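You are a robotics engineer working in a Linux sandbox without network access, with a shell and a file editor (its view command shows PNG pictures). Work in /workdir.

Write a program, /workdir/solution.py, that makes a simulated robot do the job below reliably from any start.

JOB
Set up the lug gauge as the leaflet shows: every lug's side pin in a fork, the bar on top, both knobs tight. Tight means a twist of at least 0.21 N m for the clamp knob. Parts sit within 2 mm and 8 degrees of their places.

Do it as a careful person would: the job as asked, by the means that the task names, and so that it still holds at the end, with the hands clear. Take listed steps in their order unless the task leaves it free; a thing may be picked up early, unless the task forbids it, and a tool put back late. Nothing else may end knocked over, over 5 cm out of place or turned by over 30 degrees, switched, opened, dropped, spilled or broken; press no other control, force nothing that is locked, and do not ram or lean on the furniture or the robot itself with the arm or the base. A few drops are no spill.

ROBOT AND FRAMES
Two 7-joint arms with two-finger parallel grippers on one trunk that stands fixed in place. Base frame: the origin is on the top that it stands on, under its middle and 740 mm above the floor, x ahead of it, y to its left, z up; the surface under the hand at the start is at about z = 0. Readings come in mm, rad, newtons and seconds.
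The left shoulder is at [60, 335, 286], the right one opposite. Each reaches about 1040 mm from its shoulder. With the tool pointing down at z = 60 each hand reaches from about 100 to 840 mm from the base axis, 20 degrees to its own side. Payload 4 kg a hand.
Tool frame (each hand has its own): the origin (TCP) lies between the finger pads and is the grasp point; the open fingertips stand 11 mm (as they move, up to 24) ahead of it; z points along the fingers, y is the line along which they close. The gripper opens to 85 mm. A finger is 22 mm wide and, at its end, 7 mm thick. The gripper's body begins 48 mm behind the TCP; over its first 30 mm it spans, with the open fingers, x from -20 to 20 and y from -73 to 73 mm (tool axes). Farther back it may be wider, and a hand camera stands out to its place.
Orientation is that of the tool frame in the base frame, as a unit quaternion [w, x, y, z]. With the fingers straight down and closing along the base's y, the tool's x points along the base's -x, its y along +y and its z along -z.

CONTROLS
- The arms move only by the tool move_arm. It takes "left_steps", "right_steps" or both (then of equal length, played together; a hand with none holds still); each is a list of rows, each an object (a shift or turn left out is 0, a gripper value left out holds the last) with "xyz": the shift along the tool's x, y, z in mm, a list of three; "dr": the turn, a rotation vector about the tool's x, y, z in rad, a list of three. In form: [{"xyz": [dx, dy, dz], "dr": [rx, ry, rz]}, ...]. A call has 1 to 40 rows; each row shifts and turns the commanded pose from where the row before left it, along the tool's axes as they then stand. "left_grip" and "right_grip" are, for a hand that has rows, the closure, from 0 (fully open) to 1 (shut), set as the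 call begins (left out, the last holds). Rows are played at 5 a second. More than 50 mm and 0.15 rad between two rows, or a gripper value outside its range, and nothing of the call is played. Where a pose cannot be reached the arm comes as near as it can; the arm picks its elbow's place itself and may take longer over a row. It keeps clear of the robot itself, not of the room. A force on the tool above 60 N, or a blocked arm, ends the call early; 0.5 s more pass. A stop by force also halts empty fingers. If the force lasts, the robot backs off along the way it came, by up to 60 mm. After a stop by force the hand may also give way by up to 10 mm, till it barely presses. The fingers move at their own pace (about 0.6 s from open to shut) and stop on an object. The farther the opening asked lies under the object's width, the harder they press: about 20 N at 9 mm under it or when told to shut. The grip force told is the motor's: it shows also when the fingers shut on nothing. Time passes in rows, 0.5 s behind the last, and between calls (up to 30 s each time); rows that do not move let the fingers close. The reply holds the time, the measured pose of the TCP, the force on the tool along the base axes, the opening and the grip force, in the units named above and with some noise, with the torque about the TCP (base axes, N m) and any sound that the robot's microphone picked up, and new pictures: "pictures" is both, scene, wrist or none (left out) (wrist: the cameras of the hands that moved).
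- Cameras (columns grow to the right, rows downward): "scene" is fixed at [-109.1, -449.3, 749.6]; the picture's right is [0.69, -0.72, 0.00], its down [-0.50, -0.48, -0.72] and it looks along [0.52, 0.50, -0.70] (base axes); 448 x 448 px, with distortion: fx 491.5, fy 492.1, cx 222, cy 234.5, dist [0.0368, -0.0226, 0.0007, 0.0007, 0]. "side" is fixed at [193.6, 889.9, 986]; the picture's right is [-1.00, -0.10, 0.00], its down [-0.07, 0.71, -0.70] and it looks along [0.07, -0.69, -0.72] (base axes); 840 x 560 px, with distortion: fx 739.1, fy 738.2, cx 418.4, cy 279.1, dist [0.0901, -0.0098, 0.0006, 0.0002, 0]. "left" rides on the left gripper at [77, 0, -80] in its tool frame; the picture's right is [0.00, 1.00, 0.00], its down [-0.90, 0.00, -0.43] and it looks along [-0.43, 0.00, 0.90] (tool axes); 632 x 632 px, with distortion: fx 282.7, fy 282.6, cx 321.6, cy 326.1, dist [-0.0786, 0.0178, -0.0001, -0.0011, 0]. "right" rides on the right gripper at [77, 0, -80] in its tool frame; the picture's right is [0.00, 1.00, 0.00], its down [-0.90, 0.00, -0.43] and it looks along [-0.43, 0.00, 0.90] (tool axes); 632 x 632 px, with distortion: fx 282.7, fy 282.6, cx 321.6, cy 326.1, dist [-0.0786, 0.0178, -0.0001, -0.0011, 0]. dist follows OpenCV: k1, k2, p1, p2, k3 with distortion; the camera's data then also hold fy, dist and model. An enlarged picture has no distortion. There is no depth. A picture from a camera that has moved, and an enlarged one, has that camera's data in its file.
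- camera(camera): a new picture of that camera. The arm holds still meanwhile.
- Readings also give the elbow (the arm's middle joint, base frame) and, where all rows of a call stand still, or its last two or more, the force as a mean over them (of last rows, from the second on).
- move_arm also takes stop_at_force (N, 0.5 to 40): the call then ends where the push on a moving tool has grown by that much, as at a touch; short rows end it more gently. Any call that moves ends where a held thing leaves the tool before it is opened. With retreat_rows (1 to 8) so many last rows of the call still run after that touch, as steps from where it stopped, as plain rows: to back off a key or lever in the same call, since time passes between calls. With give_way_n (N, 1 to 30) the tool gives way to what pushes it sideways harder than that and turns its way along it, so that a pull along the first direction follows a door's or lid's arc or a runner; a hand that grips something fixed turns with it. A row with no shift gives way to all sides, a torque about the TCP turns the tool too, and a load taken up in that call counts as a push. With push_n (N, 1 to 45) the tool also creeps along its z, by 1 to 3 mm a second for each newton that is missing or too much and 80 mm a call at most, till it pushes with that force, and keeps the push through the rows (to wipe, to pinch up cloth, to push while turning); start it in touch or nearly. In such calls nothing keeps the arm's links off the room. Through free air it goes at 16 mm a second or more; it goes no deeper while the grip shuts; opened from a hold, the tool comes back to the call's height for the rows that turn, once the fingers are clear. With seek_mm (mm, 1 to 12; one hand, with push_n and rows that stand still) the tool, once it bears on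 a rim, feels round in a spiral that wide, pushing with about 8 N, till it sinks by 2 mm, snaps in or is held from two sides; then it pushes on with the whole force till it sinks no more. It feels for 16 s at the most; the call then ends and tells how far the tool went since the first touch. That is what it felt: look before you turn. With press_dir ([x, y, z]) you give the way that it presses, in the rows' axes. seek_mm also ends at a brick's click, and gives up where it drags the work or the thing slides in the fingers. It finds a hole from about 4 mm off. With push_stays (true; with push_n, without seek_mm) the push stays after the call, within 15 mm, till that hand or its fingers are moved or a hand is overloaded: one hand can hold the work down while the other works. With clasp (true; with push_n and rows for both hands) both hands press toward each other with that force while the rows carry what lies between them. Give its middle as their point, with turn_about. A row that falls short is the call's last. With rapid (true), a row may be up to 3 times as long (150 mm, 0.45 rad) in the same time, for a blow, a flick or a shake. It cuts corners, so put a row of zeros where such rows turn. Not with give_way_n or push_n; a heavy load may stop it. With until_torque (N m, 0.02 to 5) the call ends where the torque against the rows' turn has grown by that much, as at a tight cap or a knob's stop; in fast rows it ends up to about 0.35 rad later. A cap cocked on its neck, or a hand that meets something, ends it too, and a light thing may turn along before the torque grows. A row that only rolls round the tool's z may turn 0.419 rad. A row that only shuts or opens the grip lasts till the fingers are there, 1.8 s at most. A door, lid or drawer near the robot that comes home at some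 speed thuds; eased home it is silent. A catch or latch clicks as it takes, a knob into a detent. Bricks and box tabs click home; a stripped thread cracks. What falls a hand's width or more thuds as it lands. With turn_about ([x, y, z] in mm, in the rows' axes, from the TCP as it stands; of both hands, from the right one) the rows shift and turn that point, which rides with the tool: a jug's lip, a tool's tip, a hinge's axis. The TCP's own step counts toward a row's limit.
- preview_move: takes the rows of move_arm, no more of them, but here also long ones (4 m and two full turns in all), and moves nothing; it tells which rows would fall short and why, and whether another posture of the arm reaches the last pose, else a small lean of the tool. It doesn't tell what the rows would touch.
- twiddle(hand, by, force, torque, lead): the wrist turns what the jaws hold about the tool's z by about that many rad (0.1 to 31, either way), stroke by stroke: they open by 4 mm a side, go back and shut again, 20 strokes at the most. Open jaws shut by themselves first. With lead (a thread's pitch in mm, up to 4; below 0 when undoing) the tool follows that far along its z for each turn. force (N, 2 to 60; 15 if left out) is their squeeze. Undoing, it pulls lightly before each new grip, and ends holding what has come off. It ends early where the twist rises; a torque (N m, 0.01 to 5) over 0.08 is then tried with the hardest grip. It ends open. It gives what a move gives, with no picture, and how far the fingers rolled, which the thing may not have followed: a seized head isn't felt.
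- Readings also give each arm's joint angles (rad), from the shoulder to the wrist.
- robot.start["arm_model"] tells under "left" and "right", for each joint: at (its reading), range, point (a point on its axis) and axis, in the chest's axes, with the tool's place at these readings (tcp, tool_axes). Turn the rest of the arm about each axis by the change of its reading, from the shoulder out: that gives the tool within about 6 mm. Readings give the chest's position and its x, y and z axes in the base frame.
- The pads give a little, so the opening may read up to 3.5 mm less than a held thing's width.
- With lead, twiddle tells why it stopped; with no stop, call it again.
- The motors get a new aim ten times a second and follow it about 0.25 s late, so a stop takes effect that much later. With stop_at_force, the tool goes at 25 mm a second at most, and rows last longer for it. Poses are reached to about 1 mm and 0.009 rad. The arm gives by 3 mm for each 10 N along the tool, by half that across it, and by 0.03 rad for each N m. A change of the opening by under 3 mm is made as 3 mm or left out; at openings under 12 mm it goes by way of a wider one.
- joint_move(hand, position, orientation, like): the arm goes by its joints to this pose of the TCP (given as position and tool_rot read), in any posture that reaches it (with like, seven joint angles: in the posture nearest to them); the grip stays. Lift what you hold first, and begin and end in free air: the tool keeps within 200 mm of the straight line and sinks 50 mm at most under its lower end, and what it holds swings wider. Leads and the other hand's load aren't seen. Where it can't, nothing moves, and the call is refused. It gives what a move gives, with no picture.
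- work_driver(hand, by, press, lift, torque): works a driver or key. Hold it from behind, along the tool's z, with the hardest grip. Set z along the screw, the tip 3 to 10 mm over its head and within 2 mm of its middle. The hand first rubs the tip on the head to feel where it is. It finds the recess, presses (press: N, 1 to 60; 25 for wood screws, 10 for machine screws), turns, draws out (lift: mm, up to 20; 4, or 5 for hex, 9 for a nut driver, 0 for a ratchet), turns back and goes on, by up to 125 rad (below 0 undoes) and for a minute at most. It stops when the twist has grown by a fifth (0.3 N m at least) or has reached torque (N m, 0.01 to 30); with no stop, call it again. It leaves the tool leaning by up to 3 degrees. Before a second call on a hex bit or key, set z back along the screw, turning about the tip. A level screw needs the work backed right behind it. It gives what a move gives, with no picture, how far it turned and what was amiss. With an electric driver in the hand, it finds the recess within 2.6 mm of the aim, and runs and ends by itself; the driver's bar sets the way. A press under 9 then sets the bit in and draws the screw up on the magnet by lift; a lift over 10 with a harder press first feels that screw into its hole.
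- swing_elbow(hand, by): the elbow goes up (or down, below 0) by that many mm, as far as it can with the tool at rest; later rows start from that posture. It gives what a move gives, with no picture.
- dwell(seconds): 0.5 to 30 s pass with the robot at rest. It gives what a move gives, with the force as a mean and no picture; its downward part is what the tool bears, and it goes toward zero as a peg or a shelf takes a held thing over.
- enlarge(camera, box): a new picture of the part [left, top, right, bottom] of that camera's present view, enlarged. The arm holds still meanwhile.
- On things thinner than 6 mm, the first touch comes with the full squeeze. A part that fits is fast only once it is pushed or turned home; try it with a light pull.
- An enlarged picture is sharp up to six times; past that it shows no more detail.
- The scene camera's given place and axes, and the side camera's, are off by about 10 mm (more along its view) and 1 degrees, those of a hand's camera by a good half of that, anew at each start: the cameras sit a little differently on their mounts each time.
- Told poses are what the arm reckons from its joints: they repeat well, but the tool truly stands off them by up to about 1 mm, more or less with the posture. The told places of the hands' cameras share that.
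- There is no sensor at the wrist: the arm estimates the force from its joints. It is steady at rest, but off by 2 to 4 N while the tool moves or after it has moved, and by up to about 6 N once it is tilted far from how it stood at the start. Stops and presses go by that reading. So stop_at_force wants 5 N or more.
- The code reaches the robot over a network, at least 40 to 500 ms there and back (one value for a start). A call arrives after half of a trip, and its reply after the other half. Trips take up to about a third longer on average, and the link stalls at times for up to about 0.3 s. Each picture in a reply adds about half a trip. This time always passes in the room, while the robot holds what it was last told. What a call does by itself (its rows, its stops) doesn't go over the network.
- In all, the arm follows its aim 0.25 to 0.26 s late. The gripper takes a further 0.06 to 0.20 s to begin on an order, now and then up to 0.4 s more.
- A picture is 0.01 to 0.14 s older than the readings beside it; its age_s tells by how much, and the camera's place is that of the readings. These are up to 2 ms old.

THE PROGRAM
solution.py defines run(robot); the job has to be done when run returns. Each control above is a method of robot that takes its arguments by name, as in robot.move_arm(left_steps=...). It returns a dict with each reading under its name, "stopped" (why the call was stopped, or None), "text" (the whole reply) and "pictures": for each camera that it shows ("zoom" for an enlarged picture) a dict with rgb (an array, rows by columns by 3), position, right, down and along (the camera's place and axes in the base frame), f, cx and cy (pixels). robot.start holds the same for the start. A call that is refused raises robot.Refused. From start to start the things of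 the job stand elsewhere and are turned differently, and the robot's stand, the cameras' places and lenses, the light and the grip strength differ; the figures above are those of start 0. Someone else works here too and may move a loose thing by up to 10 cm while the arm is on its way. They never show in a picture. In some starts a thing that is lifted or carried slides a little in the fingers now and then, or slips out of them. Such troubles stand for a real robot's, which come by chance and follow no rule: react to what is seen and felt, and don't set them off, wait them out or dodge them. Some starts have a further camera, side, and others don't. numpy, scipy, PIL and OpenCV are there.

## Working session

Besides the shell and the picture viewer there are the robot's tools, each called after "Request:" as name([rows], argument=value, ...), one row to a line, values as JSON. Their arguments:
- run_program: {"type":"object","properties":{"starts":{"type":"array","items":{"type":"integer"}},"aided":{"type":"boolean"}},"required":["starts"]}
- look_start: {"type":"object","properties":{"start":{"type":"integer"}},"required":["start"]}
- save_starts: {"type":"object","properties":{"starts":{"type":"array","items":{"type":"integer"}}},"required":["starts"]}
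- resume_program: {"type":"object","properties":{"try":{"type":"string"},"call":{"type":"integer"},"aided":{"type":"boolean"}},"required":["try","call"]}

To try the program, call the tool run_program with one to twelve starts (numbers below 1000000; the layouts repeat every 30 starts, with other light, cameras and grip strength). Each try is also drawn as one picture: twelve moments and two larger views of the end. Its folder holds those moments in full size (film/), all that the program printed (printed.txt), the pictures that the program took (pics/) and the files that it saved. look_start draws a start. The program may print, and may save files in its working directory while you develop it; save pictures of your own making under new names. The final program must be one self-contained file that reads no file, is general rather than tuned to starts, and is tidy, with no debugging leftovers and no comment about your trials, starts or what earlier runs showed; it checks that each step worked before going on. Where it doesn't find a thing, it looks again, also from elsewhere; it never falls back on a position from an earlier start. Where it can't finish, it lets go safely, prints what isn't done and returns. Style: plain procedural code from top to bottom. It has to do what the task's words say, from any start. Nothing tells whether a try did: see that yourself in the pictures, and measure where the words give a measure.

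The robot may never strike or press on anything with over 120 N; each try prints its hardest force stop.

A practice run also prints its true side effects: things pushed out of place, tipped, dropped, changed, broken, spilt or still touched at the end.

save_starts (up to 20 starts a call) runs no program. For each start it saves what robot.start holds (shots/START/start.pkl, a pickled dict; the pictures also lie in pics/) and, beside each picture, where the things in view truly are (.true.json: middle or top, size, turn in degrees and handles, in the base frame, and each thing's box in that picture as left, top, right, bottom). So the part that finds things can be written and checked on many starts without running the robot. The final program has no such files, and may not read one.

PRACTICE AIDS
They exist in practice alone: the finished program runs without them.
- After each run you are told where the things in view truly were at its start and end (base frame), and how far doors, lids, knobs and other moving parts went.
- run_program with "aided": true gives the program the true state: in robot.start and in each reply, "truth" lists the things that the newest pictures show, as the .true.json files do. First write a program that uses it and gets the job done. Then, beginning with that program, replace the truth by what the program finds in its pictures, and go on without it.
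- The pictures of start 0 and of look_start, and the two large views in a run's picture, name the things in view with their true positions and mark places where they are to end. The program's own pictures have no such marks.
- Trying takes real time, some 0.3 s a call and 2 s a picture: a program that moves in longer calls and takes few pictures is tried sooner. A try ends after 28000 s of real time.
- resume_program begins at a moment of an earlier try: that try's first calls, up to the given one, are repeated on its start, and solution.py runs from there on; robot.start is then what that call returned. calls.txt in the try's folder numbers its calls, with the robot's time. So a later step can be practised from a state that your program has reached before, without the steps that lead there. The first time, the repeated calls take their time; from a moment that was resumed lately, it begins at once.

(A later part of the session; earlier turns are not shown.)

```bash
cd /workdir; grep -n "TROUBLE" runs/024_start44/log.txt; n=$(grep -n "TROUBLE" runs/024_start44/log.txt | head -1 | cut -d: -f1); sed -n "$((n-14)),$((n+75))p" runs/024_start44/log.txt | cut -c1-230
```

```text
173:TROUBLE stopped in row 2 (left hand): the held thing left the tool; the commanded pose is now the measured one 386.5
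184:TROUBLE a gold lug has left its seat 431.0
197:TROUBLE no gold part was found 478.7
214:TROUBLE no gold part was found 585.8
229:TROUBLE no gold part was found 664.6
246:TROUBLE no gold part was found 761.7
258:TROUBLE no gold part was found 798.1
  feel [ -2.16  -0.46 -11.83] [-7. 55. -6.] [-2.1, 0.3, 1.6] stopped in row 3 (left hand): it sank and bears again, or is held from two sides; the commanded pose is now the measured one ['time_s: 385.5', "left joints allow a turn 
lack 11.82
STOP stopped in row 2 (left hand): the held thing left the tool; the commanded pose is now the measured one 386.5
MISS [330.  139.4 115.3 -90.2 179.7] [ 0.24 -0.76 -0.73] [ 0.01 -0.   -0.  ] [0.457, 0.365, -0.194, 2.157, 0.115, 0.625, 0.84] , 0.0, -0.001]
right_wrist_force: [1.7, -0.5, -1.3]
right_ft_torque: [0.06, 0.27, 0.12]
right_width: 16.7
right_finger_force: 0.1
right_joint angles: [-0.269, 0.304, 0.618, 1.71, -0.187, 1.19, 0.935]
right_elbow: [182.9, -370.9, 686.0]
left joints allow a turn about the tool's z of: [3.491, -5.411]
chest position: [0.0, 0.2, 285.8]
chest axes: [[1.0, 0.0, 0.0], [0.0, 1.0, 0.0], [0.0, 0.0, 1.0]]
stopped in row 2 (left hand): the held thing left the tool; the commanded pose is now the measured one
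TROUBLE stopped in row 2 (left hand): the held thing left the tool; the commanded pose is now the measured one 386.5
base [322.3 140.6  26.3 -90.    0. ] [0.39, 0.33, 0.29]
base [321.4 139.8  26.1 -90.2   0. ] [0.37, 0.37, 0.26, 0.37, 0.37, 0.37]
base [321.4 139.8  26.1 -90.2   0. ] [0.32]
  shares bar [np.float64(0.66), np.float64(0.38), np.float64(0.38), np.float64(0.36)]
survey bar [[349, 142, 29], [443, 33, 27], [440, 235, 32]]
  shares knob [np.float64(0.64), np.float64(0.58), np.float64(0.45), np.float64(0.32), np.float64(0.31), np.float64(0.28)]
survey knob [[310, -232, 8], [350, 452, 16], [313, 124, 30], [313, 57, 37], [343, 52, 30]]
mark step 256 d 63
===== bar 414.6
seated [-0.38  0.49  0.85] [ 3.14  3.16 -0.54] 0.15
TROUBLE a gold lug has left its seat 431.0
base [322.3 140.7  25.2 -90.1   0. ] [0.37, 0.23, 0.21]
base [321.3 139.9  25.7 -90.2   0. ] [0.37, 0.37, 0.28, 0.38, 0.38, 0.38]
base [321.3 139.9  25.6 -90.2   0. ] [0.32]
  shares gold []
survey gold []
  shares bar [np.float64(0.46), np.float64(0.41), np.float64(0.41), np.float64(-0.53)]
survey bar [[301, 170, 27], [153, 193, 17]]
  shares knob [np.float64(0.67), np.float64(0.66), np.float64(0.62), np.float64(0.62), np.float64(0.62), np.float64(0.28)]
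survey knob [[310, -231, 7], [351, 452, 16], [341, 155, 40], [334, 171, 30], [333, 205, 26]]
mark step 279 d 66
===== gold 458.9
close gold left [341.5 155.9  61.2 -88.6  94. ] 0.26
TROUBLE no gold part was found 478.7
base [322.3 140.6  26.6 -90.1   0. ] [0.37, 0.37, 0.23]
base [321.4 139.5  25.9 -90.2   0. ] [0.38, 0.38, 0.38, 0.39, 0.38, 0.39]
base [321.4 139.5  25.9 -90.2   0. ] [0.33]
  shares gold [np.float64(0.39), np.float64(0.33), np.float64(0.28), np.float64(0.28), np.float64(0.26), np.float64(0.05)]
survey gold [[322, 184, 49], [309, 220, 47], [324, 162, 45], [310, 152, 47], [421, -348, 16]]
  shares bar [np.float64(0.45), np.float64(0.37), np.float64(0.28), np.float64(0.23)]
survey bar [[346, 138, 35], [156, 179, 31], [443, 162, 24]]
  shares knob [np.float64(0.66), np.float64(0.66), np.float64(0.6), np.float64(0.6), np.float64(0.41), np.float64(0.28)]
survey knob [[309, -231, 8], [351, 452, 17], [313, 126, 28], [358, 238, 29], [357, 51, 37]]
mark step 306 d 70
===== gold 513.9
close gold left [316.4 197.2  64.5 -90.9 145. ] 0.27
close gold left [312.8 217.5  27.4  61.   98. ] 0.3
close gold left [316.3 166.1  63.1 -91.1 145. ] 0.34
close gold left [314.8 134.5  69.   89.4 153.3] 0.29
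close gold right [ 437.3 -354.7   15.9  -82.2   83.4] 0.25
TROUBLE no gold part was found 585.8
base [322.2 140.8  25.4 -90.1   0. ] [0.37, 0.37, 0.19]
base [321.2 141.   26.  -90.1   0. ] [0.4, 0.39, 0.39, 0.4, 0.4, 0.4]
base [321.2 141.   26.  -90.1   0. ] [0.34]
  shares gold [np.float64(0.38), np.float64(0.28), np.float64(0.27), np.float64(0.26), np.float64(-0.62), np.float64(-0.72)]
survey gold [[324, 162, 45], [304, 160, 49], [302, 186, 42]]
  shares bar [np.float64(0.34), np.float64(0.33), np.float64(0.28), np.float64(0.28)]
survey bar [[308, 206, 44], [351, 132, 41], [154, 167, 23]]
  shares knob [np.float64(0.63), np.float64(0.62), np.float64(0.57), np.float64(0.57), np.float64(0.57), np.float64(0.41)]
survey knob [[310, -232, 8], [351, 452, 18], [313, 124, 29], [302, 224, 29], [319, -225, 25]]
mark step 355 d 82
===== gold 623.0
close gold right [315.8 151.1  63.5  99.7 146.4] 0.27
close gold right [311.1 152.2  70.6 100.8 150.7] 0.28
close gold right [313.9 178.3  57.1 101.2 144.1] 0.33
TROUBLE no gold part was found 664.6
base [322.3 140.7  25.7 -90.1   0. ] [0.41, 0.33, 0.28]
base [321.2 141.1  26.6 -90.1   0. ] [0.4, 0.39, 0.39, 0.4, 0.4, 0.35]
base [321.1 141.1  26.4 -90.1   0. ] [0.33]
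  shares gold [np.float64(0.44), np.float64(0.42), np.float64(0.4), np.float64(0.37), np.float64(0.27), np.float64(0.27)]
survey gold [[311, 198, 48], [320, 218, 49], [320, 182, 46], [307, 161, 48], [417, -343, 25]]
  shares bar [np.float64(0.66), np.float64(0.43), np.float64(0.37), np.float64(0.35)]
survey bar [[349, 137, 27], [439, -8, 40], [441, 309, 29], [441, 26, 35]]
  shares knob [np.float64(0.62), np.float64(0.58), np.float64(0.44), np.float64(0.35), np.float64(0.32), np.float64(0.31)]
survey knob [[310, -231, 8], [350, 452, 17], [313, 124, 30], [313, 56, 31], [355, 262, 54]]
mark step 389 d 90
===== gold 698.2
close gold right [293.8 221.   33.6 -90.7  85.3] 0.29
close gold right [313.6 241.6  62.  -82.2 141.9] 0.27
close gold right [312.3 182.2  66.4  85.1 154.2] 0.22
close gold right [311.7 152.5  70.5 100.7 152.3] 0.28
close gold right [ 392.7 -354.    35.5   29.8   84.8] 0.28
TROUBLE no gold part was found 761.7
base [322.1 140.8  25.3 -90.2   0. ] [0.36, 0.23, 0.21]
base [321.1 141.2  26.4 -90.    0. ] [0.39, 0.39, 0.39, 0.39, 0.39, 0.39]
```

```bash
cd /workdir && for s in 39 40 43 45; do echo "#### $s"; grep -B5 -A4 "^MISS" runs/024_start$s/log.txt | cut -c1-330 | grep -v "^chest\|^right_\|^left_"; done
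```

```text
#### 39
===== gold 266.3
close gold left [348.3 349.1  13.4 110.4  27.2] 0.63
preview right hand would fall short: row 23, 24, 25, 26 (row 23: the arm would meet the other arm; short by 26.0 mm and 0.0 rad; another posture of the arm reaches the last pose)
plan right 7.0 pitch 7 tcp [ 0.   -5.38 29.82] open 17 twist -1.03 0.53 span 632.0
pregrasp [-0.15  0.24 -0.15] [-0.08 -0.23  0.04] 0.73
MISS [330.7 343.1  56.2  20.7 145.6] [  4.29   0.4  -28.41] [ 0.01 -0.01  0.01] [1.7, 1.063, 0.639, 1.176, -0.047, 0.691, -1.054] ce: [-0.2, 0.1, 2.4]
#### 40
STOP stopped in row 2 (left hand): the force on the tool changed by as much as was asked; the commanded pose now lies on the row's line, as far along as the tool got 104.5
  press [ 1.03 -0.65 -8.22] [-3.  3.  1.] [0.7, 1.4, -2.2]
lack1 8.24
  feel [-1.    0.75  1.37] [24. -1. 18.] [13.0, 1.8, 5.8] None ['time_s: 122.3', "left joints allow a turn about the tool's z of: [3.142, -4.538]", 'the left tool went since the first touch: [-0.6, 0.2, -0.5]']
lack -1.37
MISS [383.  -60.5  78.7 -90.6 178.5] [0.81 9.26 4.96] [-0.01 -0.01  0.03] [0.667, 0.757, -0.384, 1.621, 0.377, 0.833, 0.394] eft_elbow: [290.1, 156.8, 593.0]
#### 43
lack0 3.09
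  press [ 0.31  0.15 -3.08] [ 6.  6. -0.] [-1.1, -3.2, 8.4]
lack1 3.09
  feel [-3.33 -0.79 -0.34] [-6. 71. 15.] [5.5, 5.3, 4.6] None ['time_s: 226.7', "right joints allow a turn about the tool's z of: [4.363, -3.316]", 'the right tool went since the first touch: [-0.9, -3.4, -2.9]']
lack 0.29
MISS [337.4 122.7  95.5  89.6 175. ] [-3.98 -3.89  4.84] [ 0.01 -0.02  0.  ] [0.705, 0.768, -0.494, 1.576, 0.412, 0.841, 0.223] elbow: [191.9, 361.0, 684.1]
--
lack0 1.8
  press [-0.03  0.13 -1.8 ] [-1.  1. -1.] [-0.6, -2.5, 4.0]
lack1 1.8
  feel [-1.05 -1.56 -1.42] [-33.  46.  23.] [4.8, -2.9, 7.2] None ['time_s: 310.4', "right joints allow a turn about the tool's z of: [4.363, -3.316]", 'the right tool went since the first touch: [-1.5, -1.2, -0.4]']
lack 1.4
MISS [335.4 127.3  98.1  88.4 176.2] [ 0.03 -4.3   5.  ] [ 0.02 -0.   -0.02] [0.885, 0.73, -0.234, 1.552, 0.199, 0.829, 0.374] t_elbow: [151.9, 396.0, 691.1]
#### 45
lack0 2.69
  press [ 0.45  0.31 -2.68] [ 0. -3. -1.] [-1.7, 1.4, 6.7]
lack1 2.69
  feel [ 0.93 -0.48  0.73] [-13.   7.  -1.] [9.7, 3.8, 6.9] None ['time_s: 228.4', "right joints allow a turn about the tool's z of: [4.887, -3.142]", 'the right tool went since the first touch: [-0.9, 0.4, -3.3]']
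lack -0.72
MISS [392.7 -38.   95.5  90.3 178.9] [-2.47 -6.97  5.09] [ 0.01 -0.01 -0.01] [0.482, 0.614, -0.351, 1.841, 0.291, 0.735, 0.599] t_elbow: [179.0, 370.0, 686.9]
```

```bash
cd /workdir && for s in 36 38 33 39 40 41 43 44 45 46 47 48; do echo "#### $s"; grep -B12 -A2 "^  feel" runs/024_start$s/log.txt | grep -v "^STOP\|settle\|^close\|^pregrasp\|^grip" | sed -e "s/\['time_s: /t/; s/\"[a-z]* joints allow[^\"]*\"//; s/stopped in row 3 (.* hand): it sank and bears again, or is held from two sides; the commanded pose is now the measured one/SANK/" | cut -c1-200 ; done
```

```text
#### 36
#### 38
  press [-0.37  0.22 -0.17] [ 0. -5.  0.] [-0.4, -0.4, -0.5]
hover 24 held [-0.33  0.05  0.61] [-0.04 -0.5  -0.11] 0.61 base [ 0.74 -2.9   0.1 ] 0.05 0.74 48.7
hover 12 held [0.02 0.01 0.01] [ 0.02 -0.   -0.02] 0.59 base [-0.05 -1.28  0.01] -0.0 0.69 48.7
  press [-0.75 -0.2  -8.19] [ 2. -4.  3.] [0.3, -0.7, 1.4]
lack0 8.22
  press [-0.75 -0.3  -8.19] [-0. -1.  2.] [0.3, -0.1, 2.2]
lack1 8.22
  feel [-2.53  0.42  1.09] [4. 0. 7.] [-0.7, -1.2, 0.5] SANK']
lack -0.78
seated [-1.59  0.   -0.77] [ 0.02 -0.31 -0.42] 0.6
#### 33
plan left 2.0 pitch 0 tcp [ 0.  0. 29.] open 17 twist 1.56 -0.89 span 416.0
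  press [-0.1   0.32 -0.22] [ 2.  2. -2.] [0.0, -1.4, -0.2]
hover 20 held [-0.03  0.02 -0.55] [-0.19 -0.52 -0.06] 0.67 base [-0.2   0.38  0.16] -0.05 0.65 10.1
hover 8 held [ 0.   -0.01  0.02] [-0.1  -0.05 -0.11] 0.68 base [-0.11  0.01  0.17] -0.02 0.64 10.1
  press [ 0.35 -0.33 -2.12] [ 1. -2.  4.] [-0.7, -0.6, 5.4]
lack0 2.13
  press [ 0.25 -0.23 -2.12] [ 1. -2.  4.] [-0.6, -0.3, 4.5]
lack1 2.13
  feel [-0.37  0.1  -0.03] [ 3. 16. 10.] [1.2, -2.1, 0.2] SANK']
lack 0.02
seated [ 0.33 -0.05  0.05] [-0.25  0.43 -0.92] 0.69
--
  press [ 0.31 -0.27 -0.16] [2. 2. 3.] [0.1, -0.3, 0.7]
hover 40 held [-0.77  0.08  0.88] [-0.26 -1.03  0.05] 0.77 base [-0.31  0.52  0.17] 0.01 0.55 28.8
hover 19 held [-0.02  0.03  0.05] [-0.21  0.09  0.01] 0.75 base [-0.16 -0.23  0.02] 0.02 0.64 28.8
  press [-0.91 -0.18 -6.11] [-3. -1.  2.] [0.3, -1.3, 0.3]
lack0 6.17
  press [-1.08  0.19 -5.79] [-5. -2.  2.] [0.7, -1.1, 0.3]
lack1 5.88
  feel [-1.37  0.52  0.87] [-2. -5.  2.] [-0.5, -0.9, 1.6] SANK']
lack -0.73
rise right + [-0.32 -0.14  7.7 ] 0.58 bar [-0.48  0.57  0.21] 0.76 374.9
#### 39
plan left 2.2 pitch 0 tcp [ 0. -5. 29.] open 17 twist 0.49 -1.19 span 433.0
  press [-0.08 -0.13 -0.24] [-1. -2. -2.] [2.0, 0.4, 1.2]
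hover 20 held [ 0.27 -0.   -0.42] [0.   0.13 0.31] 0.58 base [-0.5   0.88 -0.82] 0.3 0.69 10.0
hover 8 held [-0.23  0.04  0.25] [ 0.24 -0.46 -0.19] 0.63 base [-0.17  0.18  0.13] -0.01 0.71 10.0
  press [-0.19 -0.28 -2.67] [ 6. -2. -2.] [-0.2, 0.7, 5.7]
lack0 2.67
  press [-0.19 -0.18 -2.57] [ 5. -0. -2.] [-1.4, 0.0, 5.9]
lack1 2.57
  feel [ 1.51 -0.47 -2.36] [ -2. -19. -11.] [-0.2, 1.5, 2.4] SANK']
lack 2.37
hover 20 held [ 0.14 -0.05 -0.29] [-0.22  0.46  0.49] 0.64 base [-1.02  0.74 -0.58] -0.08 0.69 10.0
hover 8 held [-0.25  0.03  0.35] [-0.   -0.16 -0.14] 0.63 base [ 0.12 -0.12 -0.  ] -0.0 0.65 10.0
  press [ 0.01 -0.32 -2.16] [-1. -0. -3.] [3.0, 0.4, 6.2]
lack0 2.16
  press [-0.09 -0.32 -2.16] [-2.  1. -3.] [1.7, -0.5, 6.9]
lack1 2.16
  feel [-1.39  0.07 -2.36] [10. 14. 22.] [0.3, -0.5, 2.7] SANK']
lack 2.36
hover 20 held [ 0.39  0.05 -0.32] [ 0.15 -0.08 -0.68] 0.68 base [-1.05  1.3  -0.35] -0.04 0.7 10.0
hover 8 held [-0.07 -0.02  0.1 ] [ 0.01 -0.07 -0.06] 0.64 base [ 0.17 -0.04 -0.33] 0.01 0.7 10.0
  press [-0.22  0.11 -2.29] [-2.  2.  2.] [-0.4, 0.5, 9.5]
lack0 2.29
  press [-0.22  0.01 -2.29] [-2.  2.  2.] [-0.4, 0.4, 9.8]
lack1 2.29
  feel [ 2.07 -0.6  -2.29] [ -9. -22. -18.] [1.2, -0.2, 1.9] SANK']
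lack 2.29
seated [-0.39 -0.15  0.08] [-0.34  0.3   0.59] 0.6
#### 40
  press [ 0.04  0.37 -0.14] [ 1. -0. -0.] [0.3, 1.3, 0.3]
hover 24 held [0.01 0.12 0.66] [-0.21 -0.09  0.08] 0.64 base [-0.39 -0.96 -0.03] 0.02 0.66 48.8
hover 12 held [-0.02  0.01  0.04] [ 0.06 -0.04  0.01] 0.64 base [-0.01  0.28  0.08] 0.02 0.57 48.8
  press [-0.08 -0.46 -7.53] [-4. -1.  4.] [-0.8, 3.7, -1.3]
lack0 7.53
  press [ 1.03 -0.65 -8.22] [-3.  3.  1.] [0.7, 1.4, -2.2]
lack1 8.24
  feel [-1.    0.75  1.37] [24. -1. 18.] [13.0, 1.8, 5.8] None t122.3', , 'the left tool went since the first touch: [-0.6, 0.2, -0.5]']
lack -1.37
MISS [383.  -60.5  78.7 -90.6 178.5] [0.81 9.26 4.96] [-0.01 -0.01  0.03] [0.667, 0.757, -0.384, 1.621, 0.377, 0.833, 0.394] eft_elbow: [290.1, 156.8, 593.0]
--
  press [-0.02 -0.31  0.32] [-1.  2.  1.] [0.0, 0.0, 2.1]
hover 40 held [-0.03  0.09  0.36] [0.03 0.33 0.  ] 0.76 base [-0.68  0.05  0.53] 0.15 0.53 28.9
hover 19 held [-0.03  0.01  0.03] [0.02 0.02 0.03] 0.76 base [0.52 0.46 1.01] -0.04 0.58 28.9
  press [-0.18  0.1  -6.62] [ 0.  0. -4.] [0.5, -0.1, 1.0]
lack0 6.62
  press [-0.18  0.1  -6.62] [ 1.  2. -4.] [0.2, -0.4, 1.2]
lack1 6.62
  feel [ 0.15  0.83 -0.22] [-4.  1. -4.] [0.5, -1.0, 1.7] SANK']
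lack 0.22
rise right - [-0.18 -0.19  8.33] 0.64 bar [-0.45  0.36  1.45] 0.64 427.7
#### 41
  press [-0.13  0.06 -0.15] [ 2.  4. -1.] [2.0, 1.3, 0.6]
hover 24 held [0.   0.01 0.36] [-0.15 -0.03  0.12] 0.63 base [ 0.01 -0.83  0.27] 0.04 0.59 48.8
hover 12 held [-0.01  0.02  0.01] [ 0.01 -0.01 -0.01] 0.64 base [-0.24 -0.07  0.09] 0.0 0.53 48.8
  press [ 1.07 -0.06 -8.25] [2. 1. 5.] [1.2, 1.0, 0.4]
lack0 8.28
  press [ 1.27 -0.06 -8.25] [2. 1. 5.] [1.8, 1.1, 0.3]
lack1 8.35
  feel [-1.58  0.44  1.03] [6. 3. 1.] [3.8, -0.2, -0.6] SANK']
lack -1.04
seated [-0.9   0.13 -0.47] [ 0.08 -0.1   0.02] 0.64
--
plan left 2.3 pitch 0 tcp [ 0. -5. 29.] open 17 twist 0.82 -0.84 span 316.0
  press [ 0.38 -0.38  0.25] [ 2. -2.  5.] [0.9, 1.1, -0.8]
hover 20 held [-0.44  0.06  0.06] [-0.09 -0.49 -0.02] 0.67 base [-0.29  0.28 -0.11] 0.12 0.65 10.0
hover 8 held [ 0.01 -0.01  0.04] [-0.    0.05  0.02] 0.67 base [ 0.18 -0.06  0.13] -0.03 0.65 10.0
  press [-0.02  0.13 -2.32] [3. 0. 1.] [2.1, 1.7, 3.8]
lack0 2.32
  press [-0.02  0.13 -2.32] [3. 0. 1.] [2.1, 1.5, 3.4]
lack1 2.32
  feel [ 1.38  1.53 -2.31] [  8. -18. -10.] [3.0, 3.0, 1.0] SANK']
lack 2.32
hover 20 held [-0.11 -0.04  0.01] [-0.29 -0.18  0.28] 0.67 base [-0.81  0.1  -0.08] 0.08 0.65 10.0
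hover 8 held [ 0.1  -0.01 -0.14] [0.07 0.2  0.2 ] 0.68 base [ 0.15 -0.12  0.06] -0.05 0.64 10.0
  press [ 0.42 -0.65 -2.14] [-3. -2. -3.] [1.8, 3.5, 5.5]
lack0 2.15
  press [ 0.42 -0.65 -2.24] [-3. -2. -3.] [2.1, 3.2, 4.3]
lack1 2.25
  feel [ 0.7   1.35 -2.25] [18.  2. 11.] [1.9, 2.8, -0.4] SANK']
lack 2.25
hover 20 held [-0.09  0.06  0.21] [ 0.07 -0.21 -0.33] 0.68 base [-0.59 -0.1  -0.14] 0.06 0.66 10.0
hover 8 held [ 0.13 -0.03 -0.17] [-0.    0.1  -0.02] 0.66 base [-0.57  0.12  0.06] -0.02 0.62 10.0
  press [ 0.57 -0.21 -2.29] [-1.  0.  4.] [-1.1, 3.3, 5.8]
lack0 2.3
  press [ 0.57 -0.21 -2.29] [-1.  0.  4.] [-1.4, 3.3, 5.9]
lack1 2.3
  feel [-0.83  0.09 -2.5 ] [ 2. 17. 22.] [0.3, 1.5, -0.7] SANK']
lack 2.49
seated [0.32 0.09 0.24] [ 0.42  0.37 -1.06] 0.66
--
  press [0.03 0.4  0.24] [-0. -1.  2.] [0.0, 1.0, 2.0]
hover 40 held [-0.56  0.02 -3.19] [ 0.11 -0.36 -0.01] 0.72 base [-0.1  -0.07 -0.2 ] 0.4 0.29 28.8
hover 19 held [-0.05 -0.01  0.07] [ 0.08 -0.01 -0.01] 0.71 base [ 0.86 -0.89  0.45] -0.47 0.38 28.8
  press [ 0.24  0.07 -6.39] [ 4. -2.  2.] [-0.7, -0.2, 1.9]
lack0 6.4
  press [ 0.17 -0.   -6.39] [ 4. -2.  2.] [-0.8, 0.2, 1.3]
lack1 6.4
  feel [-1.77  1.02  0.5 ] [ 4. -2. 17.] [-0.8, -0.4, 2.7] SANK']
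lack -0.5
rise right + [-0.09 -0.25  6.93] 0.69 bar [-1.01 -0.32  0.52] 0.75 575.0
#### 43
  press [ 0.29 -0.76  0.34] [ 0. -3. -1.] [-0.1, -1.3, 0.4]
hover 24 held [-0.76  0.04 -0.05] [ 0.31 -0.12  0.01] 0.61 base [-1.35 -1.37  0.32] 0.13 0.75 48.8
hover 12 held [-0.03 -0.03  0.06] [ 0.06 -0.05 -0.01] 0.62 base [-0.14 -0.54 -0.03] 0.01 0.74 48.8
  press [-0.02  0.22 -8.89] [-2.  0. -3.] [-0.2, -1.6, 0.6]
lack0 8.9
  press [-0.22  0.22 -8.79] [-2.  0. -3.] [0.2, -1.7, 1.3]
lack1 8.8
  feel [-2.63  0.18  0.5 ] [  3.  10. -17.] [0.4, -1.5, -0.3] SANK']
lack -0.51
seated [-1.45 -0.07 -0.57] [ 0.15 -0.41  0.62] 0.62
--
plan right 2.9 pitch 0 tcp [ 0.  0. 29.] open 17 twist -1.86 0.54 span 595.0
  press [-0.33  0.69  0.76] [-4.  0. -1.] [-0.4, -1.2, 2.1]
hover 20 held [-0.92 -0.06 -0.53] [ 0.09 -0.75  0.08] 0.67 base [-1.66  0.56 -0.1 ] 0.87 0.63 9.9
hover 8 held [ 0.1  0.  -0.1] [ 0.01 -0.09  0.  ] 0.68 base [ 0.1  -0.02 -0.04] 0.02 0.57 9.9
  press [ 0.31  0.15 -3.08] [ 4.  4. -0.] [-0.9, -3.2, 7.9]
lack0 3.09
  press [ 0.31  0.15 -3.08] [ 6.  6. -0.] [-1.1, -3.2, 8.4]
lack1 3.09
  feel [-3.33 -0.79 -0.34] [-6. 71. 15.] [5.5, 5.3, 4.6] None t226.7', , 'the right tool went since the first touch: [-0.9, -3.4, -2.9]']
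lack 0.29
MISS [337.4 122.7  95.5  89.6 175. ] [-3.98 -3.89  4.84] [ 0.01 -0.02  0.  ] [0.705, 0.768, -0.494, 1.576, 0.412, 0.841, 0.223] elbow: [191.9, 361.0, 684.1]
--
plan right 4.0 pitch 0 tcp [ 0.  -2.5 29. ] open 17 twist 0.53 0.53 span 546.0
  press [-0.33 -0.22 -0.03] [-0. -3.  2.] [0.8, -1.4, 0.8]
hover 20 held [-0.52 -0.06 -0.23] [ 0.17 -0.23 -0.03] 0.65 base [-0.39 -0.87 -0.6 ] 0.01 0.62 9.9
hover 8 held [-0.06 -0.    0.1 ] [ 0.01 -0.36  0.12] 0.62 base [-0.37 -0.26 -0.05] -0.03 0.54 9.9
  press [-0.03  0.13 -1.8 ] [-3.  3. -1.] [-0.6, -2.4, 3.5]
lack0 1.8
  press [-0.03  0.13 -1.8 ] [-1.  1. -1.] [-0.6, -2.5, 4.0]
lack1 1.8
  feel [-1.05 -1.56 -1.42] [-33.  46.  23.] [4.8, -2.9, 7.2] None t310.4', , 'the right tool went since the first touch: [-1.5, -1.2, -0.4]']
lack 1.4
MISS [335.4 127.3  98.1  88.4 176.2] [ 0.03 -4.3   5.  ] [ 0.02 -0.   -0.02] [0.885, 0.73, -0.234, 1.552, 0.199, 0.829, 0.374] t_elbow: [151.9, 396.0, 691.1]
--
plan left 2.0 pitch 0 tcp [ 0.  0. 29.] open 17 twist 0.45 -0.69 span 510.0
  press [ 0.21 -0.68 -0.2 ] [-0.  1.  1.] [0.1, -0.3, 0.6]
hover 20 held [-0.71 -0.03 -0.05] [-0.01 -0.36 -0.04] 0.72 base [ 0.4  -0.58 -0.5 ] -0.28 0.64 9.9
hover 8 held [-0.16  0.01  0.23] [-0.04  0.06 -0.01] 0.7 base [ 0.15  0.09 -0.04] -0.04 0.6 9.9
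  press [-0.08 -0.03 -1.89] [-1. -1.  1.] [0.6, -0.2, 3.8]
lack0 1.89
  press [-0.08 -0.03 -1.89] [-2.  1.  1.] [0.8, -0.6, 3.7]
lack1 1.89
  feel [-0.88  0.48 -0.1 ] [  6. -11. -15.] [1.2, 0.3, 1.2] SANK']
lack 0.09
seated [ 0.06 -0.28  0.24] [0.56 0.17 0.23] 0.68
--
  press [ 0.29 -0.75  0.29] [ 0.  4. -3.] [0.4, -0.5, 2.1]
hover 40 held [-0.07 -0.11 -0.1 ] [-0.08 -0.2   0.05] 0.78 base [ 0.83 -0.83 -0.06] -0.09 0.71 17.9
hover 28 held [ 0.03 -0.03  0.01] [-0.07 -0.01  0.  ] 0.79 base [ 0.12 -0.09  0.01] -0.02 0.68 17.9
  press [  0.01  -0.13 -11.14] [-2.  2. -2.] [1.9, 0.1, 1.2]
lack0 11.14
  press [ -0.09  -0.12 -11.14] [-1.  3. -2.] [1.7, -0.1, 0.7]
lack1 11.14
  feel [-0.45  0.05 -0.55] [-7. 20.  1.] [-0.1, 0.7, 1.9] SANK']
lack 0.54
seated [-0.07 -0.04  0.52] [ 0.13  0.02 -0.02] 0.82
--
  press [-0.07  0.06 -0.12] [-5. -2. -2.] [0.8, 1.0, 1.0]
hover 40 held [-0.64 -0.03 -0.21] [-0.32 -0.54  0.1 ] 0.82 base [ 1.02 -0.68  0.34] -0.02 0.55 28.8
hover 19 held [ 0.04 -0.03 -0.05] [-0.09  0.03  0.12] 0.83 base [ 0.4  -0.03  0.28] -0.03 0.59 28.8
  press [-1.63  1.19 -6.63] [1. 2. 4.] [0.3, -0.3, 0.8]
lack0 6.76
  press [-1.55  1.06 -6.54] [-2. -1.  5.] [0.9, 0.3, 0.9]
lack1 6.8
  feel [ 0.09 -0.65  0.22] [ 2. -3.  7.] [1.9, -1.0, 1.4] SANK']
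lack -0.23
rise left - [0.14 0.11 7.76] 0.64 bar [ 0.74 -0.78  0.15] 0.78 578.1
#### 44
  press [0.63 0.59 0.55] [-0.  3. -2.] [-0.3, -1.5, 1.5]
hover 24 held [-0.48  0.09  0.09] [ 0.07 -0.22  0.07] 0.62 base [-0.77 -1.29  0.34] 0.02 0.62 49.3
hover 12 held [-0.02  0.    0.  ] [ 0.07 -0.01 -0.01] 0.62 base [-0.01  0.29 -0.05] -0.01 0.59 49.3
  press [ 0.49 -0.48 -8.46] [-1.  5. -0.] [-1.4, -1.1, -1.6]
lack0 8.47
  press [ 0.68 -0.98 -7.96] [1. 6. 1.] [-1.7, -0.4, 0.2]
lack1 8.03
  feel [-1.1   0.37  0.83] [6. 9. 1.] [-1.5, -2.1, 1.6] SANK']
lack -0.83
seated [-0.66 -0.02 -0.45] [0.06 0.02 0.05] 0.64
--
plan left 2.1 pitch 0 tcp [ 0.  0. 29.] open 17 twist -1.71 -1.08 span 328.0
  press [ 0.19 -0.2   0.32] [-4. -2. -1.] [-1.6, -1.7, 0.1]
hover 20 held [ 0.47  0.03 -0.44] [-0.28 -0.71  0.1 ] 0.67 base [-0.49  0.28  0.13] -0.05 0.66 9.9
hover 8 held [-0.02  0.    0.06] [-0.09  0.03 -0.1 ] 0.69 base [0.03 0.17 0.11] 0.03 0.66 9.9
  press [-0.19  0.26 -2.32] [ 3.  0. -3.] [-1.5, -2.2, 8.0]
lack0 2.32
  press [-0.29  0.26 -2.32] [ 4.  2. -3.] [-0.5, -2.4, 7.4]
lack1 2.32
  feel [-0.01  0.08  0.19] [-6. 15.  2.] [-0.1, -0.1, -0.4] SANK']
lack -0.19
seated [-0.41 -0.18 -0.08] [-0.56  0.33  0.1 ] 0.63
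--
  press [-0.06  0.23 -0.07] [-1.  4. -2.] [-1.7, 0.2, 0.3]
hover 40 held [-0.21  0.01  0.04] [ 0.02  0.   -0.05] 0.77 base [ 0.06 -0.18  0.36] 0.01 0.67 18.0
hover 28 held [-0.02 -0.02  0.12] [ 0.03 -0.01 -0.01] 0.75 base [-0.01 -0.38  0.16] -0.03 0.67 18.0
  press [  0.47  -0.52 -24.62] [ 3.  2. -4.] [-1.1, 1.2, -1.3]
lack0 24.62
  press [  0.57  -0.62 -24.42] [ 3.  2. -2.] [-0.7, 0.3, -1.3]
lack1 24.44
  feel [ -2.16  -0.46 -11.83] [-7. 55. -6.] [-2.1, 0.3, 1.6] SANK']
lack 11.82
#### 45
plan right 3.5 pitch 0 tcp [ 0.  0. 29.] open 17 twist -2.24 0.84 span 350.0
  press [-0.84 -0.07  0.31] [ 2.  1. -2.] [1.3, 1.4, -0.4]
hover 20 held [-0.46 -0.02 -0.49] [-0.11 -0.46 -0.  ] 0.7 base [-1.35 -0.42  0.64] 0.11 0.67 10.1
hover 8 held [-0.05 -0.01  0.13] [-0.02 -0.06  0.1 ] 0.68 base [0.03 0.01 0.2 ] 0.1 0.61 10.1
  press [ 0.35  0.31 -2.68] [ 0. -6. -1.] [-1.9, 1.3, 6.9]
lack0 2.69
  press [ 0.45  0.31 -2.68] [ 0. -3. -1.] [-1.7, 1.4, 6.7]
lack1 2.69
  feel [ 0.93 -0.48  0.73] [-13.   7.  -1.] [9.7, 3.8, 6.9] None t228.4', , 'the right tool went since the first touch: [-0.9, 0.4, -3.3]']
lack -0.72
MISS [392.7 -38.   95.5  90.3 178.9] [-2.47 -6.97  5.09] [ 0.01 -0.01 -0.01] [0.482, 0.614, -0.351, 1.841, 0.291, 0.735, 0.599] t_elbow: [179.0, 370.0, 686.9]
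--
  press [-0.17  0.43 -0.09] [ 3. -1.  1.] [1.6, 1.4, 0.1]
hover 40 held [-0.68  0.03  1.09] [ 0.06 -0.63  0.03] 0.68 base [-0.66 -0.53  0.82] -0.31 0.34 28.9
hover 19 held [-0.06  0.    0.1 ] [ 0.04 -0.13  0.02] 0.67 base [0.19 0.48 0.03] -0.27 0.37 28.9
  press [ 1.18 -0.61 -5.27] [-5.  3. -2.] [0.2, 1.4, 1.4]
lack0 5.27
  press [ 0.96 -0.68 -5.28] [-5.  3. -2.] [0.4, 2.0, 1.4]
lack1 5.4
  feel [-1.47  0.83  1.78] [-4. 16. -2.] [1.3, 1.7, 1.2] SANK']
lack -1.81
rise right + [-0.15 -0.27  7.13] 0.68 bar [-1.38  0.07  0.27] 0.74 437.0
#### 46
  press [ 0.02 -0.2   0.05] [-2.  4. -3.] [-1.4, -1.9, -1.4]
hover 24 held [-0.28  0.07  0.4 ] [ 0.45 -0.02 -0.18] 0.65 base [-0.55 -3.05  0.3 ] 0.2 0.64 48.8
hover 12 held [ 0.02  0.05 -0.01] [-0.09  0.   -0.03] 0.62 base [-0.03  0.19  0.36] 0.01 0.66 48.8
  press [-3.45  0.09 -7.41] [-5. -3. -0.] [-1.1, -1.5, -0.8]
lack0 8.13
  press [-3.45  0.09 -7.41] [-5. -3. -0.] [-0.8, -1.3, -1.7]
lack1 8.17
  feel [-2.49 -0.15  2.53] [ 2. -7. -2.] [-1.4, -0.8, -0.1] SANK']
lack -0.96
seated [-0.14  0.16 -0.65] [-0.01 -0.19  0.1 ] 0.66
#### 47
#### 48
```

```bash
cd /workdir && grep -n "seek" runs/024_start40/calls.txt | cut -c1-250; grep -n "seek" runs/024_start45/calls.txt | cut -c1-200;  grep -n "seek" runs/024_start44/calls.txt | cut -c1-200; sed -n 55,64p runs/024_start40/calls.txt | cut -c1-200; grep -A14 "===== gold 266" runs/024_start39/log.txt | cut -c1-200; grep -A16 "^MISS" runs/024_start39/log.txt | tail -8 | cut -c1-300
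```

```text
55 96.3 s move_arm
56 99.3 s move_arm
57 99.4 s enlarge
58 100.8 s move_arm
59 100.9 s enlarge
60 102.2 s move_arm
61 103.4 s move_arm
62 104.5 s move_arm
63 122.3 s move_arm
64 124.3 s move_arm
===== gold 266.3
close gold left [348.3 349.1  13.4 110.4  27.2] 0.63
preview right hand would fall short: row 23, 24, 25, 26 (row 23: the arm would meet the other arm; short by 26.0 mm and 0.0 rad; another posture of the arm reaches the last pose)
plan right 7.0 pitch 7 tcp [ 0.   -5.38 29.82] open 17 twist -1.03 0.53 span 632.0
pregrasp [-0.15  0.24 -0.15] [-0.08 -0.23  0.04] 0.73
MISS [330.7 343.1  56.2  20.7 145.6] [  4.29   0.4  -28.41] [ 0.01 -0.01  0.01] [1.7, 1.063, 0.639, 1.176, -0.047, 0.691, -1.054] ce: [-0.2, 0.1, 2.4]
right_ft_torque: [0.05, 0.03, 0.24]
right_width: 16.4
right_finger_force: 0.0
right_joint angles: [1.7, 1.063, 0.639, 1.176, -0.047, 0.691, -1.054]
right_elbow: [19.0, 37.0, 487.0]
right hand out of reach, approached as far as the arm can: row 1 (row 1: the arm would meet the other arm; short by 28.0 mm and 0.0 rad)
right joints allow a turn about the tool's z of: [0.0, -1.047]
chest position: [0.2, -0.0, 285.7]
chest axes: [[1.0, 0.0, 0.0], [0.0, 1.0, 0.0], [0.0, 0.0, 1.0]]
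chest axes: [[1.0, 0.0, 0.0], [0.0, 1.0, 0.0], [0.0, 0.0, 1.0]]
TROUBLE the arm fell short of its aim 298.7
base [386.5 179.2  27.  -90.    0. ] [0.66, 0.66, 0.49]
base [385.4 179.8  26.2 -90.1   0. ] [0.66, 0.66, 0.66, 0.66, 0.66, 0.66]
base [385.4 179.7  26.4 -90.1   0. ] [0.59]
  shares gold [np.float64(0.42), np.float64(0.42), np.float64(0.39), np.float64(0.39), np.float64(0.37), np.float64(0.35)]
survey gold [[348, 358, 22], [394, 192, 41], [350, 350, 40], [338, 369, 5], [473, -301, 25]]
  shares black [np.float64(0.57), np.float64(0.57), np.float64(0.56), np.float64(0.54), np.float64(0.34), np.float64(0.34)]
```

```bash
cd /workdir && cat > rs.py <<'E'
import numpy as np
from scipy.spatial.transform import Rotation
MODE = %r
def run(robot):
    h='left'
    def show(tag,r): print(tag, r['time_s'], r[h+'_position'], r[h+'_tool_rot'], r[h+'_wrist_force'], r[h+'_ft_torque'], r['stopped'])
    r=robot.start; show('start',r)
    if MODE=='joint':
        try:
            r=robot.joint_move(hand=h,position=r[h+'_position'],orientation=r[h+'_tool_rot'],like=r[h+'_joint angles']); show('joint',r)
        except robot.Refused as e: print('refused',e)
    if MODE=='elbow':
        r=robot.swing_elbow(hand=h,by=1); show('elbow',r)
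    if MODE=='give':
        r=robot.move_arm(left_steps=[{}]*8,give_way_n=3); show('give',r)
    r=robot.move_arm(left_steps=[{}]*3); show('still',r)
    r=robot.move_arm(left_steps=[{}]*3,left_grip=0.28); show('open',r)
    r=robot.move_arm(left_steps=[{'xyz':[0,0,-30]},{}]); show('up',r)
E
python -c "open('solution.py','w').write(open('rs.py').read()%'joint')"
```

```text
(no output)
```

Request:
resume_program(try="024_start40", call=63)

```text
start 40: the program ran to its end; ended at 127 s after 4 calls; force stops 0; side effects: none; picture: runs/025_start40/film.png
truly, at the start (base frame, mm): gauge base middle [387.0, -6.0, 42.0], turned -90.0 degrees; plated lug middle [465.0, 168.0, 21.0], turned 112.0 degrees; plated lug middle [405.0, 194.0, 22.0], turned 121.0 degrees; plated lug middle [313.0, 198.0, 22.0], turned 174.0 degrees; nest block middle [253.0, 84.0, 20.0], turned -157.0 degrees; plated lug middle [463.0, -220.0, 22.0], turned -46.0 degrees; plated lug middle [375.0, -211.0, 22.0], turned 160.0 degrees; plated lug middle [315.0, -211.0, 22.0], turned -174.0 degrees; nest block middle [269.0, -119.0, 20.0], turned -133.0 degrees; gauge bar middle [474.0, -5.0, 23.0], turned -90.0 degrees; clamp knob middle [399.0, 322.0, 18.0], turned 70.0 degrees; clamp knob middle [368.0, -326.0, 18.0], turned 91.0 degrees; gauge leaflet middle [629.0, -35.0, 133.0], turned -90.0 degrees; gauge kit board middle [362.0, -6.0, 9.0], turned -90.0 degrees
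truly, at the end (base frame, mm): gauge base middle [387.0, -6.0, 42.0], turned -90.0 degrees; plated lug middle [465.0, 167.0, 21.0], turned 112.0 degrees; plated lug middle [405.0, 194.0, 22.0], turned 121.0 degrees; plated lug middle [313.0, 198.0, 22.0], turned 174.0 degrees; nest block middle [384.0, 49.0, 36.0], turned -90.0 degrees; plated lug middle [463.0, -220.0, 22.0], turned -46.0 degrees; plated lug middle [375.0, -211.0, 22.0], turned 160.0 degrees; plated lug middle [315.0, -211.0, 22.0], turned -174.0 degrees; nest block middle [385.0, -61.0, 36.0], turned -90.0 degrees; gauge bar middle [474.0, -5.0, 23.0], turned -90.0 degrees; clamp knob middle [399.0, 322.0, 18.0], turned 70.0 degrees; clamp knob middle [368.0, -326.0, 18.0], turned 91.0 degrees; gauge kit board middle [362.0, -6.0, 9.0], turned -90.0 degrees; gauge leaflet middle [629.0, -35.0, 133.0], turned -90.0 degrees; yellow cloth middle [369.0, -552.0, 18.0], its own corners [[302.0, -486.0, 1.0], [266.0, -571.0, 21.0], [469.0, -581.0, 3.0], [404.0, -450.0, 1.0]], 34% lying open
start 122.3 [383.8, -60.6, 48.8] [0.009, -0.703, 0.711, -0.009] [13.0, 1.8, 5.8] [0.26, 0.32, 0.48] None
joint 123.1 [383.8, -60.7, 48.8] [0.009, -0.704, 0.71, -0.009] [1.5, 1.2, -0.6] [-0.02, 0.24, -0.16] None
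still 124.3 [383.8, -60.6, 48.8] [0.009, -0.704, 0.71, -0.009] [0.2, 1.5, 0.8] [0.15, 0.1, -0.13] None
open 125.9 [383.8, -60.7, 48.8] [0.009, -0.703, 0.711, -0.009] [1.2, 0.9, 0.5] [0.04, 0.24, -0.18] None
up 126.9 [383.3, -60.5, 78.5] [0.009, -0.704, 0.71, -0.01] [0.2, 0.2, -1.0] [0.15, 0.06, -0.08] None
```

```bash
cd /workdir && sed -n 1,75p runs/024_start38/log.txt | grep -v "^STOP\|settle\|shares\|^survey" | cut -c1-200; ls runs/024_start38/*red*.jpg
```

```text
fingers left [-4.6  -3.77 -0.7 ] [ 0.26  0.48 -0.22] 0.6018911379826073
fingers right [-5.05 -2.83  1.24] [ 0.11  0.05 -0.31] 0.6183454706954545
board [299.4  14.8  10.8 -92.4   0. ] [0.44, 0.28, 0.59, 0.29]
base [324.4  14.2  27.5 -92.4   0. ] [0.45, 0.38, 0.57, 0.39]
board cal [ 0.11  0.3  -0.14  0.   -0.    0.   -0.    0.45 -0.17  0.    0.    0.    0.09  1.24  0.    0.1   1.04  0.   -0.21] 0.6213980209494122
base [324.7  12.8  27.1 -92.5   0. ] [0.64, 0.64, 0.64, 0.64, 0.64, 0.64]
base [324.7  12.9  27.2 -92.5   0. ] [0.59, 0.44]
mark step 21 d 2
===== red 30.6
close red left [ 168.8  244.1   10.8 -151.    10.1] 0.6
preview right hand would fall short: row 25 (row 25: the arm would meet the other arm; short by 5.0 mm and 0.0 rad; another posture of the arm reaches the last pose)
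plan right 3.4 pitch -15 tcp [-4.54  0.   22.95] open 61 twist -0.88 0.46 span 637.0
pregrasp [0.21 0.24 0.13] [ 0.03 -0.02  0.8 ] 0.08
TROUBLE the part is no longer where it was 75.7
base [325.7  14.3  27.6 -92.3   0. ] [0.54, 0.46, 0.7, 0.47]
base [324.6  15.1  27.4 -92.3   0. ] [0.68, 0.68, 0.68, 0.68, 0.68, 0.68]
base [324.6  15.1  27.5 -92.3   0. ] [0.62, 0.47]
mark step 54 d 7
===== red 97.5
close red right [  95.9  219.8    1.8 -149.5    0.7] 0.62
preview right hand would fall short: row 8 (row 8: the arm would meet the other arm; short by 9.0 mm and 0.07 rad; another posture of the arm reaches the last pose)
preview right hand would fall short: row 9 (row 9: the arm would meet the robot's body; short by 6.0 mm and 0.052 rad; another posture of the arm reaches the last pose)
preview right hand would fall short: row 11, 12, 13, 14, 15, 16, 19, 20, 21, 22, 23, 24, 25, 26, 27, 28, 29, 30, 31, 32, 33, 34, 35 (row 11: the arm would meet the robot's body; short by 27.0 mm and 0
preview right hand would fall short: row 9 (row 9: the arm would meet the robot's body; short by 13.0 mm and 0.105 rad; another posture of the arm reaches the last pose)
preview right hand would fall short: row 9, 10 (row 9: the arm would meet the other arm; short by 5.0 mm and 0.035 rad; another posture of the arm reaches the last pose)
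preview right hand would fall short: row 8 (row 8: the arm would meet the robot's body; short by 5.0 mm and 0.052 rad; another posture of the arm reaches the last pose)
preview right hand would fall short: row 10, 11, 12, 13, 14, 15, 19, 20, 21, 22, 23, 24, 25, 26, 27, 28, 29, 30, 31, 32, 33, 34, 35 (row 10: the arm would meet the robot's body; short by 4.0 mm and 0.
preview right hand would fall short: row 10, 11, 12, 13, 14 (row 10: the arm would meet the robot's body; short by 11.0 mm and 0.192 rad; another posture of the arm reaches the last pose)
preview right hand would fall short: row 10, 11, 12, 13, 14, 15, 16 (row 10: the arm would meet the robot's body; short by 5.0 mm and 0.105 rad; another posture of the arm reaches the last pose)
preview right hand would fall short: row 10, 11, 12, 13, 14, 15, 18, 19, 20, 21, 22, 23, 24, 25, 26, 27, 28, 29, 30, 31, 32, 33, 34, 35 (row 10: the arm would meet the robot's body; short by 6.0 mm an
preview right hand would fall short: row 10, 11, 12, 13, 14 (row 10: the arm would meet the robot's body; short by 8.0 mm and 0.157 rad; another posture of the arm reaches the last pose)
plan right 6.7 pitch -7 tcp [21.99  0.   20.98] open 61 twist 2.07 -2.53 span 522.0
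pregrasp [ 0.66 -0.98 -1.12] [-0.73  0.54  0.02] 0.61
  press [-0.37  0.22 -0.17] [ 0. -5.  0.] [-0.4, -0.4, -0.5]
grip 48.7 41.6 [0.3, -0.5, 2.1]
hover 24 held [-0.33  0.05  0.61] [-0.04 -0.5  -0.11] 0.61 base [ 0.74 -2.9   0.1 ] 0.05 0.74 48.7
hover 12 held [0.02 0.01 0.01] [ 0.02 -0.   -0.02] 0.59 base [-0.05 -1.28  0.01] -0.0 0.69 48.7
  press [-0.75 -0.2  -8.19] [ 2. -4.  3.] [0.3, -0.7, 1.4]
lack0 8.22
  press [-0.75 -0.3  -8.19] [-0. -1.  2.] [0.3, -0.1, 2.2]
lack1 8.22
  feel [-2.53  0.42  1.09] [4. 0. 7.] [-0.7, -1.2, 0.5] stopped in row 3 (right hand): it sank and bears again, or is held from two sides; the commanded pose is now the measured one ['time_s: 166.0', 
lack -0.78
seated [-1.59  0.   -0.77] [ 0.02 -0.31 -0.42] 0.6
TROUBLE the red part is not in its seat 168.7
base [326.   14.   26.8 -92.4   0. ] [0.4, 0.33, 0.52, 0.34]
base [324.8  15.2  27.3 -92.3   0. ] [0.67, 0.67, 0.67, 0.67, 0.67, 0.67]
base [324.8  15.2  27.4 -92.3   0. ] [0.6, 0.46]
runs/024_start38/d003_close_red.jpg
runs/024_start38/d004_close_red.jpg
runs/024_start38/d005_pre_red.jpg
runs/024_start38/d008_close_red.jpg
runs/024_start38/d009_close_red.jpg
runs/024_start38/d010_pre_red.jpg
runs/024_start38/d011_hover_red.jpg
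runs/024_start38/d012_hover_red.jpg
runs/024_start38/d013_seated_red.jpg
runs/024_start38/d016_close_red.jpg
runs/024_start38/d017_close_red.jpg
runs/024_start38/d018_pre_red.jpg
runs/024_start38/d019_hover_red.jpg
runs/024_start38/d020_hover_red.jpg
runs/024_start38/d021_seated_red.jpg
```

```bash
cd /workdir && for s in 46 47; do echo "#### $s"; grep -B9 -A14 "^TROUBLE" runs/024_start$s/log.txt | grep -v "^chest\|^right_\|^left_\|joints allow\|shares\|^stopped\|settle" | cut -c1-170; done
```

```text
#### 46
TROUBLE stopped in row 7 (left hand): the held thing left the tool; the commanded pose is now the measured one 201.8
base [333.   19.4  26.  -90.4   0. ] [0.63, 0.62, 0.4]
base [332.   18.9  26.1 -90.5   0. ] [0.65, 0.65, 0.65, 0.65, 0.65, 0.65]
base [332.   18.9  26.2 -90.5   0. ] [0.58]
survey gold [[321, 224, 21], [410, 229, 24], [366, -416, 4], [327, -458, 19], [422, -450, 4]]
survey black [[318, -185, 22], [434, -172, 19], [243, -149, 21], [306, 89, 38], [306, 11, 41]]
survey bar [[421, 19, 24]]
survey knob [[292, 303, 17], [325, -235, 18], [244, -140, 8], [411, 236, 17], [322, -180, 10]]
mark step 124 d 25
===== gold 233.7
close gold left [ 329.4  221.9   14.8 -160.2    0.4] 0.69
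--
lack 1.65
seated [-0.06 -0.37 -0.06] [ 0.79 -0.14 -0.05] 0.68
mark step 228 d 52
===== black 431.0
close black left [ 249.8 -151.    12.4  163.9   23.9] 0.59
plan left 2.4 pitch 0 tcp [ 0.  0. 29.] open 17 twist -0.85 -0.62 span 422.0
pregrasp [-0.08  0.47  0.09] [0.19 0.12 0.15] 0.7
  press [-0.52  0.18  0.03] [1. 1. 0.] [-0.5, 0.8, 0.0]
grip 0.0 27.9 [-0.9, 1.0, 0.0]
TROUBLE the part is not between the fingers 448.3
base [333.3  19.5  25.9 -90.4   0. ] [0.55, 0.35, 0.27]
base [331.9  18.8  26.4 -90.4   0. ] [0.62, 0.62, 0.62, 0.62, 0.62, 0.62]
base [331.8  18.8  26.4 -90.4   0. ] [0.55]
survey black [[253, -80, 17], [460, 325, 10], [430, 121, 13], [328, -233, 11], [296, 307, 18]]
survey bar [[420, 19, 24]]
survey knob [[292, 303, 17], [325, -236, 17], [420, 144, 22], [335, -32, 34], [346, 2, 33]]
mark step 258 d 57
===== black 479.6
close black left [247.5 -71.2  11.2 -97.    0.4] 0.65
plan left 2.0 pitch 0 tcp [ 0.  0. 29.] open 17 twist 1.02 -0.62 span 452.0
pregrasp [-0.21  0.09 -0.44] [-0.18 -0.06  0.2 ] 0.73
#### 47
TROUBLE stopped in row 6 (left hand): the held thing left the tool; the commanded pose is now the measured one 227.3
base [386.3 -20.   26.6 -90.1   0. ] [0.62, 0.62, 0.45]
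base [385.7 -20.2  26.7 -90.1   0. ] [0.67, 0.67, 0.67, 0.68, 0.67, 0.67]
base [385.7 -20.2  26.7 -90.1   0. ] [0.62]
survey gold [[393, -5, 32], [450, 159, 18], [414, -467, 5], [471, -501, 9]]
survey black [[437, -210, 22], [488, -236, 18], [302, -190, 21], [348, -55, 51], [389, -15, 51]]
survey bar [[473, -20, 24]]
survey knob [[362, 296, 18], [411, -287, 17], [471, 109, 22], [471, -147, 21], [442, -206, 17]]
mark step 142 d 31
===== gold 263.5
close gold left [394.9  -2.8  38.4 179.9   0.3] 0.67
```

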